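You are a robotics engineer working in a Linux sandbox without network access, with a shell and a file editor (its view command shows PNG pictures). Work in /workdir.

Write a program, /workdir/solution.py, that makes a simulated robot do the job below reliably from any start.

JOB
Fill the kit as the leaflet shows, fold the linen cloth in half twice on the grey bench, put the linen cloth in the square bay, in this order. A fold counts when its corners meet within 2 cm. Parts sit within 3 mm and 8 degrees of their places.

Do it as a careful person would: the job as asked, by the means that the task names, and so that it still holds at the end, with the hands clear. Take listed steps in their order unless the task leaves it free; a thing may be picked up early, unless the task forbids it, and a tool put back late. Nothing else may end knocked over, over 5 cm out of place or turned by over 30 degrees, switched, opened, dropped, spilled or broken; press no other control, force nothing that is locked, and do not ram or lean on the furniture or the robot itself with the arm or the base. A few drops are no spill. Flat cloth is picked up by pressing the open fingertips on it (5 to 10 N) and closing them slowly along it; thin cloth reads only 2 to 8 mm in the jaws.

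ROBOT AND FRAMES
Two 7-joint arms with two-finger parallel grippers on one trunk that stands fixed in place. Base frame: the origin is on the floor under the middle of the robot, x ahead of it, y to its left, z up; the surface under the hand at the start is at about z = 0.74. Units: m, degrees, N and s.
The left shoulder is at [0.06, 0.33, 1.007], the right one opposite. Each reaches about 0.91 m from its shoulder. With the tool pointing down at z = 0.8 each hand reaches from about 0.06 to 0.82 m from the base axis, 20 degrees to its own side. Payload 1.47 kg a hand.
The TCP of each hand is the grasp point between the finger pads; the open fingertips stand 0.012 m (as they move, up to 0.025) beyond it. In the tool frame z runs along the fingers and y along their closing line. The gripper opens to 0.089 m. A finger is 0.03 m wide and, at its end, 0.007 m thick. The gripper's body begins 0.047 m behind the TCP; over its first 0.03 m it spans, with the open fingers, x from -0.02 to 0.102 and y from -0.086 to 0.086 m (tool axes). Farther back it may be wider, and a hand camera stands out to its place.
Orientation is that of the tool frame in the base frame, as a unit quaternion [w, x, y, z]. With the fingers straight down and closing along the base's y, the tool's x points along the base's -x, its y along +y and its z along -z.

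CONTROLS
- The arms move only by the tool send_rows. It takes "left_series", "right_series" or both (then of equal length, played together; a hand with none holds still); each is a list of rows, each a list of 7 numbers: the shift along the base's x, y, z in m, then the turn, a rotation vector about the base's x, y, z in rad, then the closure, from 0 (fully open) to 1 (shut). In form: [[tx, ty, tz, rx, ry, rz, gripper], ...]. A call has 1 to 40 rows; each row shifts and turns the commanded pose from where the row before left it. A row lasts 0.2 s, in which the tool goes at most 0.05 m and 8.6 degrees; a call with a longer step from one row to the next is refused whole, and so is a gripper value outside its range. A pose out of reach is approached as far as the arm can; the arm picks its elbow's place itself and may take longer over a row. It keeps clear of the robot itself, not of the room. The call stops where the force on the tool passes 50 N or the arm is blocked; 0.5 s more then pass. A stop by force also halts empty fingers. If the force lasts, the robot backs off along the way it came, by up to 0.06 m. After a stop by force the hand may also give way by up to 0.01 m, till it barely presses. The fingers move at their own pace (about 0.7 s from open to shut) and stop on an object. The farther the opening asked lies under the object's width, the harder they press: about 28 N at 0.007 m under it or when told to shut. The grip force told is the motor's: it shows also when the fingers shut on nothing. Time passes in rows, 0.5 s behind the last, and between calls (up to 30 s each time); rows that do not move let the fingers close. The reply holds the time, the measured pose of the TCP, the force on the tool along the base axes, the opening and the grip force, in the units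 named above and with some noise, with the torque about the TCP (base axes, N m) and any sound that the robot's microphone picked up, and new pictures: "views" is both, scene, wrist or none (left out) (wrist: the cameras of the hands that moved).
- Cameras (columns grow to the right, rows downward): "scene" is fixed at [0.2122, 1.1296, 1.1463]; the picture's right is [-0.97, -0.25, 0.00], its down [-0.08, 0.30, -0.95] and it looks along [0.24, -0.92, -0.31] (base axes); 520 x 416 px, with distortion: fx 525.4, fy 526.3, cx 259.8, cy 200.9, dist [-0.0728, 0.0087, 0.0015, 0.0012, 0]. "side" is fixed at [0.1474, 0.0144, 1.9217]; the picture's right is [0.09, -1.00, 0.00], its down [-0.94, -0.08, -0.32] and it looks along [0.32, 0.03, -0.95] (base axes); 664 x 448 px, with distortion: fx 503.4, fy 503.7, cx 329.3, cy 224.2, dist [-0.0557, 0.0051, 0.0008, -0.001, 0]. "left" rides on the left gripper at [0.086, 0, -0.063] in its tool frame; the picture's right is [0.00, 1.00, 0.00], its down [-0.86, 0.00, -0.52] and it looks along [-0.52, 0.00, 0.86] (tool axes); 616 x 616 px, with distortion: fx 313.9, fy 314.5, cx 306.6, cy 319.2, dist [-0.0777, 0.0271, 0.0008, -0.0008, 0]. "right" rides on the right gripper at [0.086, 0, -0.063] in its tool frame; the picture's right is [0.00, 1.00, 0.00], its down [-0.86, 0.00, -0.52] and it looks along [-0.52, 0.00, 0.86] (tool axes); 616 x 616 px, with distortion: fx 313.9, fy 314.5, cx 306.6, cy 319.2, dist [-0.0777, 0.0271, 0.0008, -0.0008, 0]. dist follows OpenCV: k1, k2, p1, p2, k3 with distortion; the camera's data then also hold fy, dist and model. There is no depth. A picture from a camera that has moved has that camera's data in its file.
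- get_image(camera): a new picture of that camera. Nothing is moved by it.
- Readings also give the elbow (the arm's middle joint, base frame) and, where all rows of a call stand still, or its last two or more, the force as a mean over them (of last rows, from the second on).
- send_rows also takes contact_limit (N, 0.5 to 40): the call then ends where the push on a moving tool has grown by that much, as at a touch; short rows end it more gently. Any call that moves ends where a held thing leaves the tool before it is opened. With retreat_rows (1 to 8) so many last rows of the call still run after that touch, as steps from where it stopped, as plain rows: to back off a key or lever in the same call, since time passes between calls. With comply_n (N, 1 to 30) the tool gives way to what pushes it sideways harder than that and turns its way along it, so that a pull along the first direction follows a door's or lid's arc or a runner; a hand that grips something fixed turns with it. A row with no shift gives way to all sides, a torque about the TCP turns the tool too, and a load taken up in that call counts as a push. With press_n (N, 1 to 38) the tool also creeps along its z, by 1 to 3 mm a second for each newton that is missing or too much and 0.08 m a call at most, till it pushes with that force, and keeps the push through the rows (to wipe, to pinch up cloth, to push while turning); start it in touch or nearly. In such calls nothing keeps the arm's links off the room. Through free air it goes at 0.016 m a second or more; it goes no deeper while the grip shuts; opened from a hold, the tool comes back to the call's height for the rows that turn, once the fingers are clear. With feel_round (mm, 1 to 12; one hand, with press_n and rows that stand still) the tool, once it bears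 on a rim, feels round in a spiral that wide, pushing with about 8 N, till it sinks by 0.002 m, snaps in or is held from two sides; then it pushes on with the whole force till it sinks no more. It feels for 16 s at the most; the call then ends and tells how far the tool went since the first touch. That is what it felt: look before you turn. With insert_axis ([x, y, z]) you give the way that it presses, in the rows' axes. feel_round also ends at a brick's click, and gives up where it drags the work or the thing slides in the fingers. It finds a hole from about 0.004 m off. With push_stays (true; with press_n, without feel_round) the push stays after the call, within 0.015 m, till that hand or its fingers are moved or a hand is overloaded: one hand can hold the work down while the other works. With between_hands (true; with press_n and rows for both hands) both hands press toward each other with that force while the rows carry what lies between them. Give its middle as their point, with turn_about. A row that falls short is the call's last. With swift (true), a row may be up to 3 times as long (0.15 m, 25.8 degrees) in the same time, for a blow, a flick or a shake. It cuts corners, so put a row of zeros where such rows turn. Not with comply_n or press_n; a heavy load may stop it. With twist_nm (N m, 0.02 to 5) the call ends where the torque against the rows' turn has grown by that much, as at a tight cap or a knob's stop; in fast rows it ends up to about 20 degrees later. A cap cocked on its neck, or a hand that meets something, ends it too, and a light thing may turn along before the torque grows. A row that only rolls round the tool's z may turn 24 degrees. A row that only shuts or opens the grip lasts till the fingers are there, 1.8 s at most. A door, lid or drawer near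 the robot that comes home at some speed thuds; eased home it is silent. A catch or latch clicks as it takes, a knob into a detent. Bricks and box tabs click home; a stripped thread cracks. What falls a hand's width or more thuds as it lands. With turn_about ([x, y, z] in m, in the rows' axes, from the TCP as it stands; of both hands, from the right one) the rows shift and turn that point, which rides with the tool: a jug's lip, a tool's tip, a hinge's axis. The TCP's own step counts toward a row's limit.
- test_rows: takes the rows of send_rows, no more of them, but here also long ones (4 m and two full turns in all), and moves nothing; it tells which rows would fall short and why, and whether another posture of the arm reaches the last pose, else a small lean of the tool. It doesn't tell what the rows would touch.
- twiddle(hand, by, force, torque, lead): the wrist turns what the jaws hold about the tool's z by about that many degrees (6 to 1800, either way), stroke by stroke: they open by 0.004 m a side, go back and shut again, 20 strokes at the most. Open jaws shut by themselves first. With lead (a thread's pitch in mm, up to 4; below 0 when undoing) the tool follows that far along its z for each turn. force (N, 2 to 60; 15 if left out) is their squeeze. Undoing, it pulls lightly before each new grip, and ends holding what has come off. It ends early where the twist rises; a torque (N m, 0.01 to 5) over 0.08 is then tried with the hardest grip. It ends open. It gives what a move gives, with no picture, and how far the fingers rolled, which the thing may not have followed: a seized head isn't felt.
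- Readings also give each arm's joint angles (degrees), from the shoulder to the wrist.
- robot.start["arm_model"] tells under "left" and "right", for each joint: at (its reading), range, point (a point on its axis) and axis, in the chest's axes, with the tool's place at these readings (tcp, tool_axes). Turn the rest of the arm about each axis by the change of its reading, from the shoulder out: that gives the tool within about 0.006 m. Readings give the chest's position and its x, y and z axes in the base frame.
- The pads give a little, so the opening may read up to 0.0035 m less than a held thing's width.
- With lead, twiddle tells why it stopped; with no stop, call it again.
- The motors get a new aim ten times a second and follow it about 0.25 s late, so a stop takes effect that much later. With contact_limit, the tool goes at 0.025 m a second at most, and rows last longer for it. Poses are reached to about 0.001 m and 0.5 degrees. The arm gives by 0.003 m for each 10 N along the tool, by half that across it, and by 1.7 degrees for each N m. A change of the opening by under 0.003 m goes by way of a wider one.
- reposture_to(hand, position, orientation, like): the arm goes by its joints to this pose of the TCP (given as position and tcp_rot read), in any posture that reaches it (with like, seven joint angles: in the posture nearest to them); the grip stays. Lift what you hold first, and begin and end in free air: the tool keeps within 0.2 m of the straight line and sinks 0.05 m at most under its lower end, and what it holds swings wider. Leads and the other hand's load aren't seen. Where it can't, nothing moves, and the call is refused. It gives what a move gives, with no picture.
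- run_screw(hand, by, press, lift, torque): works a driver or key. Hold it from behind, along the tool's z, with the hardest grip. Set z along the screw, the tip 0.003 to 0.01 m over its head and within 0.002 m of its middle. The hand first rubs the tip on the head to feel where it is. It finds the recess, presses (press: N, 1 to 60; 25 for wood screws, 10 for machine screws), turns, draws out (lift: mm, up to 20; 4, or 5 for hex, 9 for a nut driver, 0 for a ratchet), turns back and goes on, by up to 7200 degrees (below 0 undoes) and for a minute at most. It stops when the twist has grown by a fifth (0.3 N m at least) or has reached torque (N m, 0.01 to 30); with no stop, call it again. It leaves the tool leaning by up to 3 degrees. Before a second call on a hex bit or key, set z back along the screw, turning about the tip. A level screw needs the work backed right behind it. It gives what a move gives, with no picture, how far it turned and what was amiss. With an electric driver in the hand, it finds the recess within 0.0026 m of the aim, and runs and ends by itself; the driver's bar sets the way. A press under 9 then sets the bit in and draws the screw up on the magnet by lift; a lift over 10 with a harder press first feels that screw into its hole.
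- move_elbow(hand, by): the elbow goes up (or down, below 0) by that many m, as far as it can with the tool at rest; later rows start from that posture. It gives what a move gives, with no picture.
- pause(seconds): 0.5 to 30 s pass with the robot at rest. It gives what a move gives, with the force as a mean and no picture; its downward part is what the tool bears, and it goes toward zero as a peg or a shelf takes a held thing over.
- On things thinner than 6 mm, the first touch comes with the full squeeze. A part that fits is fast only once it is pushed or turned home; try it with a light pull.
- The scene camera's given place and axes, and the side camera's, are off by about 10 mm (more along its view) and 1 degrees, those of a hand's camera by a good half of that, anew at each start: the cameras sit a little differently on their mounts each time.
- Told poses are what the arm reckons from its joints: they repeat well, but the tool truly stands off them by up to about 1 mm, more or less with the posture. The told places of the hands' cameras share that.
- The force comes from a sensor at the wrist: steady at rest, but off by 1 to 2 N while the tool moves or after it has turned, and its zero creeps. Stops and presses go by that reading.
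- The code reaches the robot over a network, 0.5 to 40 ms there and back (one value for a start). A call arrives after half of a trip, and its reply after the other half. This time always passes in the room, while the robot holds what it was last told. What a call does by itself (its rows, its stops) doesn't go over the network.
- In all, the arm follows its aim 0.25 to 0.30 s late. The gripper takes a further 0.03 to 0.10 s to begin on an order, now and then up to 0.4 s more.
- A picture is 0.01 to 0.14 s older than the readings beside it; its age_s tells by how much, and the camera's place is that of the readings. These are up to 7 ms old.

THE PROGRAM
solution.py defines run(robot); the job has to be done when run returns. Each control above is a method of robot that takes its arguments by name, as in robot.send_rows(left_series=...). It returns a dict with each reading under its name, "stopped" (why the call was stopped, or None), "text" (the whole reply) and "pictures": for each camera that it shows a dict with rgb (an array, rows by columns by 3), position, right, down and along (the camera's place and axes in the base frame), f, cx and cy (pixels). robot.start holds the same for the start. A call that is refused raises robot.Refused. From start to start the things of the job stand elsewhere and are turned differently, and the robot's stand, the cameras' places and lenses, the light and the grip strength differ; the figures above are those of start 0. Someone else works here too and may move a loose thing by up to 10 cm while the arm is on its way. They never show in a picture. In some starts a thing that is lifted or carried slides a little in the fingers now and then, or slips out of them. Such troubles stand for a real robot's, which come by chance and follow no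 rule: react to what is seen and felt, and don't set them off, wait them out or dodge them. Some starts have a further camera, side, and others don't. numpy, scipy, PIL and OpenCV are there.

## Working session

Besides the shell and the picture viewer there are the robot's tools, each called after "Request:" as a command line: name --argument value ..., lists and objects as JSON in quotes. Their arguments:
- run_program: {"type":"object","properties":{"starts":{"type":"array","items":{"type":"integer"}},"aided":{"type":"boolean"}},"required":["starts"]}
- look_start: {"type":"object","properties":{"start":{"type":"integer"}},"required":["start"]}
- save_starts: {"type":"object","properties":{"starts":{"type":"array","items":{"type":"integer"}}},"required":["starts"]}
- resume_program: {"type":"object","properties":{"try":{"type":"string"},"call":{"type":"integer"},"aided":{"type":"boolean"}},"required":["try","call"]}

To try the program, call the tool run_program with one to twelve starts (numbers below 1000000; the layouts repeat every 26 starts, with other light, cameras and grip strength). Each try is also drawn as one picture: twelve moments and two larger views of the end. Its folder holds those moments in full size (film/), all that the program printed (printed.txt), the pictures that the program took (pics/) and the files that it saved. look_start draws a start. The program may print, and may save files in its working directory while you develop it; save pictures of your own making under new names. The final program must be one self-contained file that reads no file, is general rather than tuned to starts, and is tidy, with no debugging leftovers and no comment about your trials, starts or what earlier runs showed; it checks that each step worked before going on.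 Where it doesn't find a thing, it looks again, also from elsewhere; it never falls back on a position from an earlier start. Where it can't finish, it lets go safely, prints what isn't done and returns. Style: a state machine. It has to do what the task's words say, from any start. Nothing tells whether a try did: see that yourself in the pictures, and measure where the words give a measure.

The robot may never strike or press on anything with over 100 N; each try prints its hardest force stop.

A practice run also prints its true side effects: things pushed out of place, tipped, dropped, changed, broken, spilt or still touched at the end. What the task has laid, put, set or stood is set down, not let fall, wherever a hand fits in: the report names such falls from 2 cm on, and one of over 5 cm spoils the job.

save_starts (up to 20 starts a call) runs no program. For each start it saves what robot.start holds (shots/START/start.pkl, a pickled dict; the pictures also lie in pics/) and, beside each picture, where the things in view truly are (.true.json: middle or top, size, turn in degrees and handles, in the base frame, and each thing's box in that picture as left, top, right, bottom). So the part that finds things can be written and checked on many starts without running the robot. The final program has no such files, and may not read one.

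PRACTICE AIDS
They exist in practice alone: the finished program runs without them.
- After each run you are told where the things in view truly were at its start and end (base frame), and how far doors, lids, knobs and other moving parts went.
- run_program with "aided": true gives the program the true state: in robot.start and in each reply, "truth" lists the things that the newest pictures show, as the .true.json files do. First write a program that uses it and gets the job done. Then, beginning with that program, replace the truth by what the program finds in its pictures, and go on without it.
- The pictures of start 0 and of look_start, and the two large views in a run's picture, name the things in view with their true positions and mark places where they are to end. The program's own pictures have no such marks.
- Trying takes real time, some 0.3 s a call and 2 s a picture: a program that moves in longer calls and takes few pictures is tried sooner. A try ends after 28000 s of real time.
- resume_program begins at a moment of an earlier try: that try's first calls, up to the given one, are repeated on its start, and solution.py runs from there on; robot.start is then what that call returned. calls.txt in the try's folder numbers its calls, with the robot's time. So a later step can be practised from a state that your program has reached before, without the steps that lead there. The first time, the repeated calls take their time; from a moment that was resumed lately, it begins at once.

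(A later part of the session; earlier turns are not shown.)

Request:
resume_program --try "050_start0" --call 101 --aided true

```text
start 0: the program ran to its end; ended at 234 s after 7 calls; force stops 0; side effects: linen is still touched; picture: runs/061_start0/film.png
truly, at the start (base frame, m): green gel jar middle [0.432, 0.355, 0.766], turned -100.0 degrees; blue gel jar middle [0.445, 0.298, 0.766], turned 0.0 degrees; pink gel jar middle [0.364, 0.533, 0.754], turned -78.0 degrees; purple gel jar middle [0.515, 0.377, 0.766], turned 95.0 degrees; beige gel jar middle [0.505, 0.295, 0.766], turned 107.0 degrees; ring mould middle [0.427, 0.523, 0.751], turned 147.0 degrees; mixing beaker middle [0.626, 0.405, 0.772], turned 27.0 degrees; gloss bottle middle [0.385, 0.438, 0.791], turned 125.0 degrees; yellow tint bottle middle [0.377, 0.35, 0.787], turned -49.0 degrees; red tint bottle middle [0.666, 0.339, 0.787], turned 37.0 degrees; small resin bottle middle [0.588, 0.497, 0.787], turned 167.0 degrees; linen cloth middle [0.571, -0.324, 0.76], its own corners [[0.644, -0.424, 0.741], [0.592, -0.345, 0.741], [0.525, -0.253, 0.741], [0.463, -0.361, 0.741]], 25% lying open; grey bench top [0.735, 0.205, 0.74], turned -90.0 degrees; square bay top [0.512, -0.006, 0.757], turned -90.0 degrees; class kit middle [0.512, 0.077, 0.762], turned -90.0 degrees; kit board middle [0.63, 0.175, 0.75], turned -90.0 degrees
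truly, at the end (base frame, m): green gel jar middle [0.432, 0.355, 0.766], turned -100.0 degrees; blue gel jar middle [0.445, 0.298, 0.766], turned 0.0 degrees; pink gel jar middle [0.364, 0.533, 0.754], turned -78.0 degrees; purple gel jar middle [0.515, 0.377, 0.766], turned 95.0 degrees; beige gel jar middle [0.505, 0.295, 0.766], turned 107.0 degrees; ring mould middle [0.427, 0.523, 0.751], turned 147.0 degrees; mixing beaker middle [0.626, 0.405, 0.772], turned 27.0 degrees; gloss bottle middle [0.385, 0.438, 0.791], turned 125.0 degrees; yellow tint bottle middle [0.377, 0.35, 0.787], turned -49.0 degrees; red tint bottle middle [0.666, 0.339, 0.787], turned 37.0 degrees; small resin bottle middle [0.588, 0.497, 0.787], turned 167.0 degrees; linen cloth middle [0.442, -0.281, 0.872], its own corners [[0.382, -0.29, 0.808], [0.386, -0.295, 0.806], [0.392, -0.254, 0.804], [0.399, -0.278, 0.793]], 8% lying open; grey bench top [0.735, 0.205, 0.74], turned -90.0 degrees; square bay top [0.512, -0.006, 0.757], turned -90.0 degrees; class kit middle [0.512, 0.077, 0.762], turned -90.0 degrees; kit board middle [0.63, 0.175, 0.75], turned -90.0 degrees
```

```bash
cd /workdir && ./qx 032_start0 'hangtest(F,0.088,0.03,10,-0.022)'
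```

```text
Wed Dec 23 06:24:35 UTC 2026
```

Request:
resume_program --try "050_start0" --call 101 --aided true

```text
start 0: the program ran to its end; ended at 235 s after 7 calls; force stops 0; side effects: linen is still touched; picture: runs/062_start0/film.png
truly, at the start (base frame, m): green gel jar middle [0.432, 0.355, 0.766], turned -100.0 degrees; blue gel jar middle [0.445, 0.298, 0.766], turned 0.0 degrees; pink gel jar middle [0.364, 0.533, 0.754], turned -78.0 degrees; purple gel jar middle [0.515, 0.377, 0.766], turned 95.0 degrees; beige gel jar middle [0.505, 0.295, 0.766], turned 107.0 degrees; ring mould middle [0.427, 0.523, 0.751], turned 147.0 degrees; mixing beaker middle [0.626, 0.405, 0.772], turned 27.0 degrees; gloss bottle middle [0.385, 0.438, 0.791], turned 125.0 degrees; yellow tint bottle middle [0.377, 0.35, 0.787], turned -49.0 degrees; red tint bottle middle [0.666, 0.339, 0.787], turned 37.0 degrees; small resin bottle middle [0.588, 0.497, 0.787], turned 167.0 degrees; linen cloth middle [0.571, -0.324, 0.76], its own corners [[0.644, -0.424, 0.741], [0.592, -0.345, 0.741], [0.525, -0.253, 0.741], [0.463, -0.361, 0.741]], 25% lying open; grey bench top [0.735, 0.205, 0.74], turned -90.0 degrees; square bay top [0.512, -0.006, 0.757], turned -90.0 degrees; class kit middle [0.512, 0.077, 0.762], turned -90.0 degrees; kit board middle [0.63, 0.175, 0.75], turned -90.0 degrees
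truly, at the end (base frame, m): green gel jar middle [0.432, 0.355, 0.766], turned -100.0 degrees; blue gel jar middle [0.445, 0.298, 0.766], turned 0.0 degrees; pink gel jar middle [0.364, 0.533, 0.754], turned -78.0 degrees; purple gel jar middle [0.515, 0.377, 0.766], turned 95.0 degrees; beige gel jar middle [0.505, 0.295, 0.766], turned 107.0 degrees; ring mould middle [0.427, 0.523, 0.751], turned 147.0 degrees; mixing beaker middle [0.626, 0.405, 0.772], turned 27.0 degrees; gloss bottle middle [0.385, 0.438, 0.791], turned 125.0 degrees; yellow tint bottle middle [0.377, 0.35, 0.787], turned -49.0 degrees; red tint bottle middle [0.666, 0.339, 0.787], turned 37.0 degrees; small resin bottle middle [0.588, 0.497, 0.787], turned 167.0 degrees; linen cloth middle [0.443, -0.284, 0.871], its own corners [[0.397, -0.315, 0.811], [0.403, -0.314, 0.806], [0.387, -0.265, 0.805], [0.397, -0.278, 0.791]], 8% lying open; grey bench top [0.735, 0.205, 0.74], turned -90.0 degrees; square bay top [0.512, -0.006, 0.757], turned -90.0 degrees; class kit middle [0.512, 0.077, 0.762], turned -90.0 degrees; kit board middle [0.63, 0.175, 0.75], turned -90.0 degrees
```

```bash
cd /workdir && ./cshow '06[012]' mid 6
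```

```text
== 060_start0
test 0.088 0.03 16 0.0 {} c0-c1 -7 c3-c2 3
  grab 76.7 z -38.2
  held 0.34 0.785 z [3, 1, 2, 1] 01:7 02:185 03:190 12:191 13:196 23:5
  ! 299.8 ['stopped in row 5 (right hand): the held thing left the tool; the commanded pose is now the measured one']
TROUBLE stopped in row 5 (right hand): the held thing left the tool; the commanded pose is now the measured one
== 061_start0
test 0.088 0.055 10 0.0 {} c0-c1 -7 c3-c2 3
  grab 3.5 z 1.2
  held 0.36 0.782 z [3, 2, 1, 1] 01:3 02:201 03:207 12:202 13:208 23:6
  hang [103. 105. 107. 118.] depth [63. 60. 53. 46.] side [ -8. -13.  28.   4.] 3.5
== 062_start0
test 0.088 0.03 10 -0.022 {} c0-c1 -7 c3-c2 3
  grab 3.2 z 1.3
  held 0.36 0.782 z [3, 2, 2, 1] 01:6 02:205 03:211 12:210 13:216 23:6
  hang [100. 105. 106. 120.] depth [71. 65. 81. 71.] side [-33. -32.  17.   4.] 3.2
```

View /workdir/v/a.png

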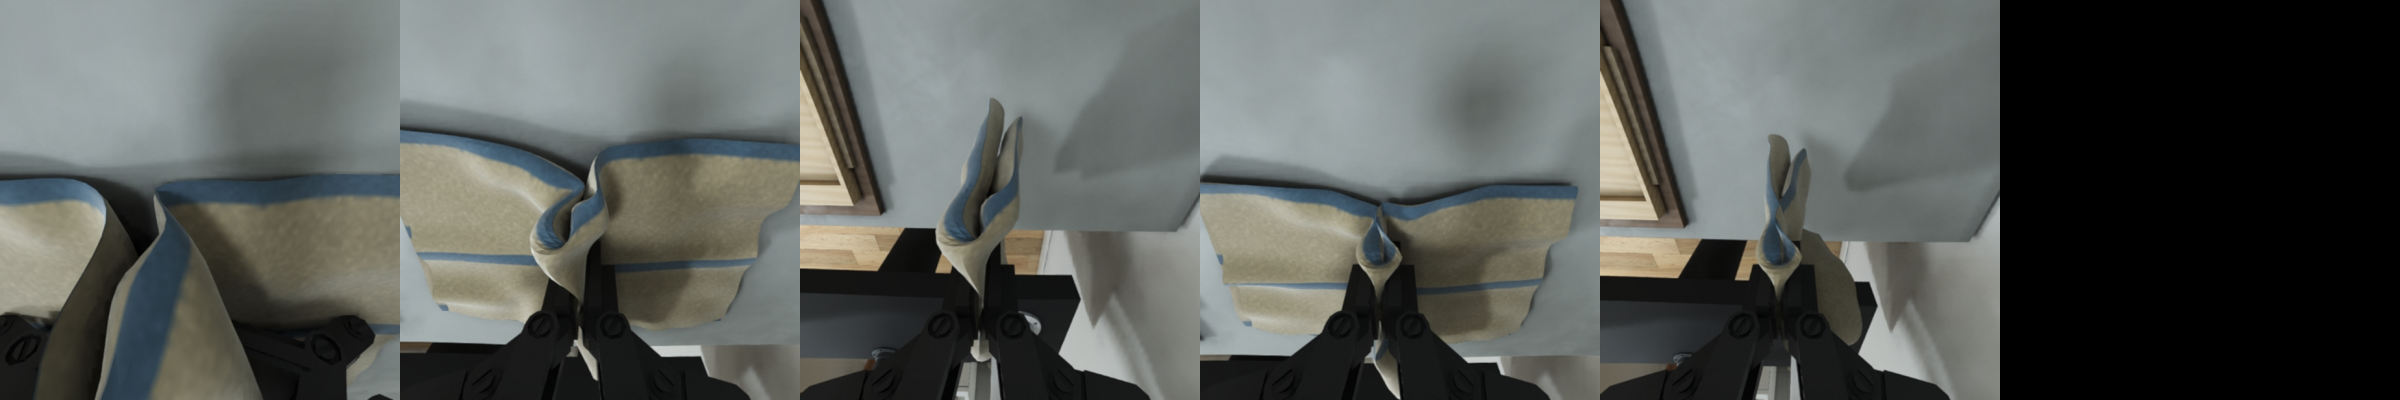

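```bash
cd /workdir && ls && wc -l src/*.py dev/*.py && cat mk.sh rs ex qx py show cshow
```

```text
__pycache__
crop.py
cshow
dev
ex
last.sh
mk.sh
mont.py
off.py
pics
py
qx
rs
runs
sheet.py
shots
show
solution.py
src
start0
stats.py
v
    87 src/a_base.py
   268 src/b_motion.py
   107 src/c_camera.py
   231 src/d_kit.py
   241 src/e_parts.py
   173 src/f_plan.py
   181 src/g_filler.py
   169 src/h_cloth.py
   242 src/i_folder.py
   124 src/z_job.py
     2 dev/arm.py
    57 dev/cl0.py
    17 dev/cl1.py
    38 dev/devlib.py
    26 dev/e1.py
    14 dev/e10.py
    27 dev/e2.py
    16 dev/e3.py
    30 dev/e4.py
    15 dev/e5.py
    15 dev/e6.py
    28 dev/e7.py
    22 dev/e8.py
    18 dev/e9.py
    16 dev/f1.py
    19 dev/f2.py
    45 dev/g0.py
    10 dev/g1.py
     7 dev/g2.py
    12 dev/g3.py
    17 dev/g4.py
    12 dev/g5.py
     8 dev/g6.py
    15 dev/g7.py
    14 dev/g8.py
    10 dev/g9.py
    23 dev/h0.py
   135 dev/i0.py
    14 dev/i1.py
     4 dev/i2.py
    16 dev/j0.py
    11 dev/j1.py
    40 dev/j2.py
    43 dev/k1.py
    39 dev/k2.py
    26 dev/kin.py
    49 dev/lib0.py
    23 dev/n1.py
    35 dev/s1.py
    20 dev/s2.py
    24 dev/t_col.py
    35 dev/t_parts.py
    26 dev/t_plan.py
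  2896 total
#!/bin/bash
cd /workdir; cat src/*.py dev/devlib.py "$@" > solution.py; python3 -m py_compile solution.py && date
#!/bin/bash
# rs run script : build for a resume
cd /workdir; grep CAL runs/$1/dev.txt | sed 's/CAL /CAL=/' > /tmp/cal.py; ./mk.sh dev/arm.py dev/cl1.py dev/g0.py dev/h0.py /tmp/cal.py $2
#!/bin/bash
# ex run 'python body' : resume build with a fold-1 look first
cd /workdir; cat > /tmp/ex.py <<F
@guarded
def run(robot):
    rig,F=resumed(robot); truebox(F); cl=flook(F,'fold1',distance=0.27); R=rig.right
    $2
F
./rs $1 "dev/i0.py dev/j2.py /tmp/ex.py"
#!/bin/bash
cd /workdir; cat > /tmp/ex.py <<F
@guarded
def run(robot):
    rig,F=resumed(robot); truebox(F); R=rig.right
    $2
F
./rs $1 "dev/i0.py dev/j2.py /tmp/ex.py"
#!/bin/bash
cd /workdir; PYTHONPATH=$PYTHONPATH:/workdir python3 "$@"
#!/bin/bash
# show [run] : dev.txt and a sheet of all logged views
cd /workdir; r=${1:-$(ls runs | tail -1)}; cut -c1-260 runs/$r/dev.txt
cat > /tmp/show.py <<F
from off import *
V=views('$r'); V=V[${2:-0}:]; ims=[]
for v in V:
    im=v.rgb.copy(); cv2.putText(im,v.tag+' '+v.hand.side,(5,25),0,0.9,(255,255,0),2); ims.append(im)
save('a',ims,${3:-4},${4:-390})
F
rm -f v/a.png; ./py /tmp/show.py
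#!/bin/bash
# cshow runprefix tags cols : dev.txt and top views
cd /workdir; cat > /tmp/cshow.py <<F
from off import *
ims=[]
for r in sorted(glob.glob('runs/$1*'),key=lambda r:(r[:8],int(r.split('start')[1]))):
    r=r[5:]; print('==',r); print(''.join(l[:${W:-200}].rstrip()+'\n' for l in open(f'runs/{r}/dev.txt') if not l.startswith(('score','kit','CAL'))),end='')
    for t in '$2'.split(','):
        V=views(r,[t])
        if not V: continue
        if t=="mid": 
            for v in V: ims.append(cv2.resize(v.rgb,(400,400),interpolation=cv2.INTER_AREA))
            continue
        for i in range(0,len(V),3):
            v=V[i+1]; c=np.array(v.truth['linen cloth']['own_corners']); c=np.array(v.truth['linen cloth']['centre'])
            im=top(v,c,${H:-0.2},${H:-0.2}/200); cv2.putText(im,r.split('start')[1]+' '+t,(5,20),0,0.6,(255,255,0),2); ims.append(im)
if ims: save('a',ims,${3:-4})
F
rm -f v/a.png; ./py /tmp/cshow.py
```

```bash
cd /workdir && cat src/a_base.py src/b_motion.py
```

```text
"""Fill the class kit, fold the linen cloth twice and lay it in the square bay.

The job runs as a state machine (class Job, at the end).  Everything is found
with the two hand cameras, which are first calibrated on the kit's pockets.
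Lengths are in metres and angles in degrees unless a name says otherwise.
"""
import itertools
from collections import Counter
from dataclasses import dataclass, replace
from enum import Enum, auto
from functools import cached_property, lru_cache

import cv2
import numpy as np
from scipy import ndimage
from scipy.optimize import least_squares
from scipy.spatial.transform import Rotation


class Trouble(Exception):
    """A step did not work; the state machine decides what follows."""


# --------------------------------------------------------------------------
# Geometry
# --------------------------------------------------------------------------

UP = np.array([0.0, 0.0, 1.0])
TOOL_DOWN = np.diag([-1.0, 1.0, -1.0])


def vec(*parts):
    return np.hstack(parts).astype(float)


def norm(v):
    return np.linalg.norm(v, axis=-1)


def unit(v):
    v = np.asarray(v, float)
    return v / np.maximum(norm(v), 1e-12)[..., None]


def wrap(angle):
    return (angle + 180.0) % 360.0 - 180.0


def bearing(v):
    return np.degrees(np.arctan2(v[..., 1], v[..., 0]))


def heading(angle):
    return np.array([np.cos(np.radians(angle)), np.sin(np.radians(angle)), 0.0])


def angle_between(a, b):
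    return np.degrees(np.arccos(np.clip(unit(a) @ unit(b), -1.0, 1.0)))


def turn(axis, angle):
    return from_rotvec(unit(axis) * np.radians(angle))


def from_rotvec(v):
    return cv2.Rodrigues(np.asarray(v, float))[0]


def to_rotvec(matrix):
    return Rotation.from_matrix(matrix).as_rotvec()


def swing(a, b):
    """Rotation vector of the least turn that takes direction a to direction b."""
    return unit(np.cross(a, b)) * np.radians(angle_between(a, b))


def tool_frame(yaw, lean=0.0):
    """Fingers down with the camera toward -heading(yaw); lean tips them under the camera."""
    return turn(UP, yaw) @ turn([0, 1, 0], lean) @ TOOL_DOWN


def yaw_and_swing(frame):
    tip = swing(-UP, frame[:, 2])
    return bearing(-(from_rotvec(-tip) @ frame)[:, 0]), tip


# --------------------------------------------------------------------------
# Arms
# --------------------------------------------------------------------------

FULL_OPENING = 0.0887
TIP_BEYOND_TCP = 0.025
WRIST_BEHIND_TCP = 0.247
WRIST_OFFSET = 0.076
WRIST_RANGE = (0.165, 0.640)
ROW_SHIFT = 0.04
ROW_TURN = 8.0
ROWS_PER_CALL = 40


def closure_for(opening):
    return float(np.clip(1.0 - opening / FULL_OPENING, 0.0, 1.0))


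def tip_beyond(opening):
    """The fingers swing: the wider they stand, the less they reach beyond the TCP."""
    return TIP_BEYOND_TCP - 9.3 * (opening / 2 - 0.007) ** 2


def gripper_boxes(opening):
    """The gripper as boxes in the tool frame, each as its low and its high corner."""
    half, tip = opening / 2, tip_beyond(opening)
    finger = [((-0.0155, half, tip - 0.010), (0.0155, half + 0.0075, tip)),
              ((-0.0160, half, tip - 0.050), (0.0160, half + 0.0135, tip - 0.010)),
              ((-0.0160, half, tip - 0.058), (0.0160, half + 0.0300, tip - 0.044)),
              ((-0.0160, half, tip - 0.100), (0.0160, half + 0.0500, tip - 0.056))]
    mirrored = [((low[0], -high[1], low[2]), (high[0], -low[1], high[2])) for low, high in finger]
    body = [((-0.024, -0.052, -0.080), (0.024, 0.052, -0.046)),
            ((-0.057, -0.052, -0.250), (0.060, 0.052, -0.078)),
            ((0.060, -0.026, -0.120), (0.106, 0.026, -0.060))]
    return np.array(finger + mirrored + body)


def gripper_points(position, frame, opening):
    boxes = gripper_boxes(opening)
    shares = np.array(list(itertools.product((0, 0.25, 0.5, 0.75, 1), (0, 0.5, 1), (0, 0.5, 1))))
    return position + (boxes[:, :1] + shares * (boxes[:, 1:] - boxes[:, :1])).reshape(-1, 3) @ frame.T


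class Chain:
    """An arm's joints, from the model that the robot tells at the start."""

    def __init__(self, model, chest):
        self.rest = vec(model["at"])
        self.points = np.array(model["point"]) + vec(chest)
        self.axes = unit(model["axis"])
        self.limits = np.array(model["range"]).T
        self.tcp, self.frame = vec(model["tcp"]) + vec(chest), np.array(model["tool_axes"]).T

    def pose(self, angles):
        """Place and frame of the tool, and point and axis of each joint."""
        frame, shift, points, axes = np.eye(3), np.zeros(3), [], []
        for point, axis, angle in zip(self.points, self.axes, angles - self.rest):
            points.append(frame @ point + shift)
            axes.append(frame @ axis)
            frame = frame @ turn(axis, angle)
            shift = points[-1] - frame @ point
        return frame @ self.tcp + shift, frame @ self.frame, np.array(points), np.array(axes)

    def solve(self, position, frame, angles, free=np.ones(7)):
        """Joint angles for a pose, found from the given ones; None if there are none."""
        for _ in range(60):
            at, turned, points, axes = self.pose(angles)
            error = vec(position - at, 0.3 * to_rotvec(frame @ turned.T))
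            if norm(error) < 1e-3:
                return angles
            jacobian = np.vstack([np.cross(axes, at - points).T, 0.3 * axes.T]) * free
            step = jacobian.T @ np.linalg.solve(jacobian @ jacobian.T + 1e-4 * np.eye(6), error)
            angles = np.clip(angles + np.degrees(step) * min(1.0, 0.3 / (abs(step).max() + 1e-9)), *self.limits)
        return None

    def elbow(self, angles):
        return self.pose(angles)[2][2]


@dataclass
class Way:
    """A waypoint; what is left out stays as it is."""
    position: np.ndarray = None
    frame: np.ndarray = None
    closure: float = None
    step: float = ROW_SHIFT
    rows: int = 1


class Hand:
    """One arm with its gripper and camera; keeps track of the commanded pose."""

    def __init__(self, rig, side):
        self.rig, self.side = rig, side
        model = rig.state["arm_model"][side]
        self.chain = Chain(model, rig.state["chest position"])
        self.shoulder = self.chain.points[0]
        self.mirror = np.sign(self.chain.axes[0, 2])
        self.closure = closure_for(self.opening)
        self.mount_error, self.colour_cast = np.zeros(6), np.zeros(2)
        self.resync()

    def reading(self, name):
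        return np.array(self.rig.state[f"{self.side}_{name}"], float)

    @property
    def opening(self):
        return float(self.reading("opening"))

    @property
    def force(self):
        return self.reading("contact_force")

    def measured(self):
        w, x, y, z = self.reading("tcp_rot")
        return self.reading("position"), Rotation.from_quat([x, y, z, w]).as_matrix()

    def resync(self):
        self.position, self.frame = self.measured()

    def azimuth(self, position, frame):
        return bearing(position - WRIST_BEHIND_TCP * frame[:, 2] - self.shoulder)

    def roll(self, position, frame):
        """How far a pose turns the last joint from the middle of its range."""
        return wrap(yaw_and_swing(frame)[0] - self.azimuth(position, frame) - 180.0)

    def reach_margin(self, position, frame):
        """Distance by which a pose lies inside the arm's range."""
        along = frame[:, 2]
        arm = position - WRIST_BEHIND_TCP * along - self.shoulder
        ahead = arm @ along
        span = np.hypot(ahead, norm(arm - ahead * along) - WRIST_OFFSET)
        return min(span - WRIST_RANGE[0], WRIST_RANGE[1] - span)

    def can_take(self, position, frame, margin=0.0):
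        return self.reach_margin(position, frame) > margin and abs(self.roll(position, frame)) < 160.0

    def within_reach(self, way, margin=0.02):
        """The waypoint, drawn in or out as far as the arm's range asks."""
        outward = heading(bearing(way.position - self.shoulder))
        for shift in sorted(np.arange(-0.3, 0.2, 0.01), key=abs):
            if self.reach_margin(way.position + shift * outward, way.frame) > margin:
                return replace(way, position=way.position + shift * outward)
        raise Trouble("a pose was out of reach")

    def legs(self, ways):
        """Start and end of each leg, with yaws unwound so that the last joint stays in range."""
        yaw, tip = yaw_and_swing(self.frame)
        middle = self.azimuth(self.position, self.frame) - 180.0
        guess = middle - self.mirror * self.reading("joint angles")[6]
        here = vec(self.position, guess + wrap(yaw - guess), tip, self.closure)
        frame, legs = self.frame, []
        for way in ways:
            there = here.copy()
            if way.position is not None:
                there[:3] = way.position
            if way.frame is not None:
                frame = way.frame
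                yaw, there[4:7] = yaw_and_swing(frame)
                middle += wrap(self.azimuth(there[:3], frame) - 180.0 - middle)
                there[3] = middle + wrap(yaw - middle)
            if way.closure is not None:
                there[7] = way.closure
            turned = abs(there[3] - here[3]) + np.degrees(norm(there[4:7] - here[4:7]))
            count = max(way.rows, norm(there[:3] - here[:3]) / way.step, turned / ROW_TURN)
            legs.append((here, there, int(np.ceil(count - 1e-6))))
            here = there
        return legs

    def rows(self, legs):
        """Rows for send_rows, each with the commanded pose it leads to."""
        position, frame, rows = self.position, self.frame, []
        for here, there, count in legs:
            for share in np.arange(1, count + 1) / count:
                at = here + (there - here) * share
                new_frame = from_rotvec(at[4:7]) @ tool_frame(at[3])
                row = vec(at[:3] - position, to_rotvec(new_frame @ frame.T), np.clip(at[7], 0.0, 1.0))
                position, frame = at[:3], new_frame
                rows.append((row.tolist(), position, frame))
        return rows

    def move(self, *ways, **options):
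        return self.rig.play({self: self.rows(self.legs(ways))}, **options)

    def easy_posture(self, position, frame):
        """Joint angles for a pose, with the elbow high and not outside the shoulder."""
        def awkwardness(angles):
            elbow = self.chain.elbow(angles) - self.shoulder
            return 4.0 * max(0.0, -self.mirror * elbow[1]) + abs(angles[2]) / 1000.0

        azimuth, roll = self.azimuth(position, frame), self.roll(position, frame)
        postures = []
        for twist in (0.0, -20.0, 20.0, -40.0, 40.0):
            guess = vec(self.mirror * azimuth - twist, 0, twist, 90, 0, 80, -self.mirror * roll)
            postures.append(self.chain.solve(position, frame, guess, free=vec(1, 1, 0, 1, 1, 1, 1)))
        return min((angles for angles in postures if angles is not None), key=awkwardness, default=None)

    def travel(self, way):
        """A long move through free air that ends in an easy posture."""
        angles = self.easy_posture(way.position, way.frame)
        if angles is None:
            raise Trouble("a pose was out of reach")
        x, y, z, w = Rotation.from_matrix(way.frame).as_quat()
        try:
            reply = self.rig.note(self.rig.robot.reposture_to(
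                hand=self.side, position=way.position.tolist(), orientation=[w, x, y, z], like=angles.tolist()))
        except self.rig.robot.Refused as refusal:
            raise Trouble(f"move refused: {refusal}") from None
        self.resync()
        if reply["stopped"]:
            raise Trouble(reply["stopped"])

    def feasible(self, *ways):
        rows = [row for row, _, _ in self.rows(self.legs(ways))][:ROWS_PER_CALL]
        reply = self.rig.robot.test_rows(**{f"{self.side}_series": rows})
        return "would fall short" not in reply["text"]

    def look(self):
        self.rig.wait(0.5)
        reply = self.rig.note(self.rig.robot.get_image(camera=self.side))
        return View(reply["pictures"][self.side], self)


class Rig:
    """The robot with its latest readings."""

    def __init__(self, robot):
        self.robot = robot
        self.state = dict(robot.start)
        self.left, self.right = Hand(self, "left"), Hand(self, "right")

    def note(self, reply):
        self.state.update(reply)
        return reply

    def wait(self, seconds):
        self.note(self.robot.pause(seconds=seconds))

    def together(self, ways, **options):
        """Move the hands so that each passes its waypoints at the same moments as the other."""
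        legs = {hand: hand.legs(own) for hand, own in ways.items()}
        counts = np.max([[leg[2] for leg in own] for own in legs.values()], 0)
        return self.play({hand: hand.rows([(*leg[:2], count) for leg, count in zip(own, counts)])
                          for hand, own in legs.items()}, **options)

    def play(self, plans, **options):
        """Send the rows.  True where a touch that was asked for ended the move."""
        for first in range(0, len(next(iter(plans.values()))), ROWS_PER_CALL):
            part = {hand: rows[first:first + ROWS_PER_CALL] for hand, rows in plans.items()}
            series = {f"{hand.side}_series": [row[0] for row in rows] for hand, rows in part.items()}
            try:
                reply = self.note(self.robot.send_rows(views="none", **series, **options))
            except self.robot.Refused as refusal:
                raise Trouble(f"move refused: {refusal}") from None
            short = "out of reach" in reply["text"]
            for hand, rows in part.items():
                row, hand.position, hand.frame = rows[-1]
                hand.closure = row[6]
                if reply["stopped"] or short or "press_n" in options:
                    hand.resync()
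            if reply["stopped"] and ("as much as was asked" in reply["stopped"] or "feel_round" in options):
                return True
            if reply["stopped"] or short:
                raise Trouble(reply["stopped"] or "a pose was out of reach")
        return False
```

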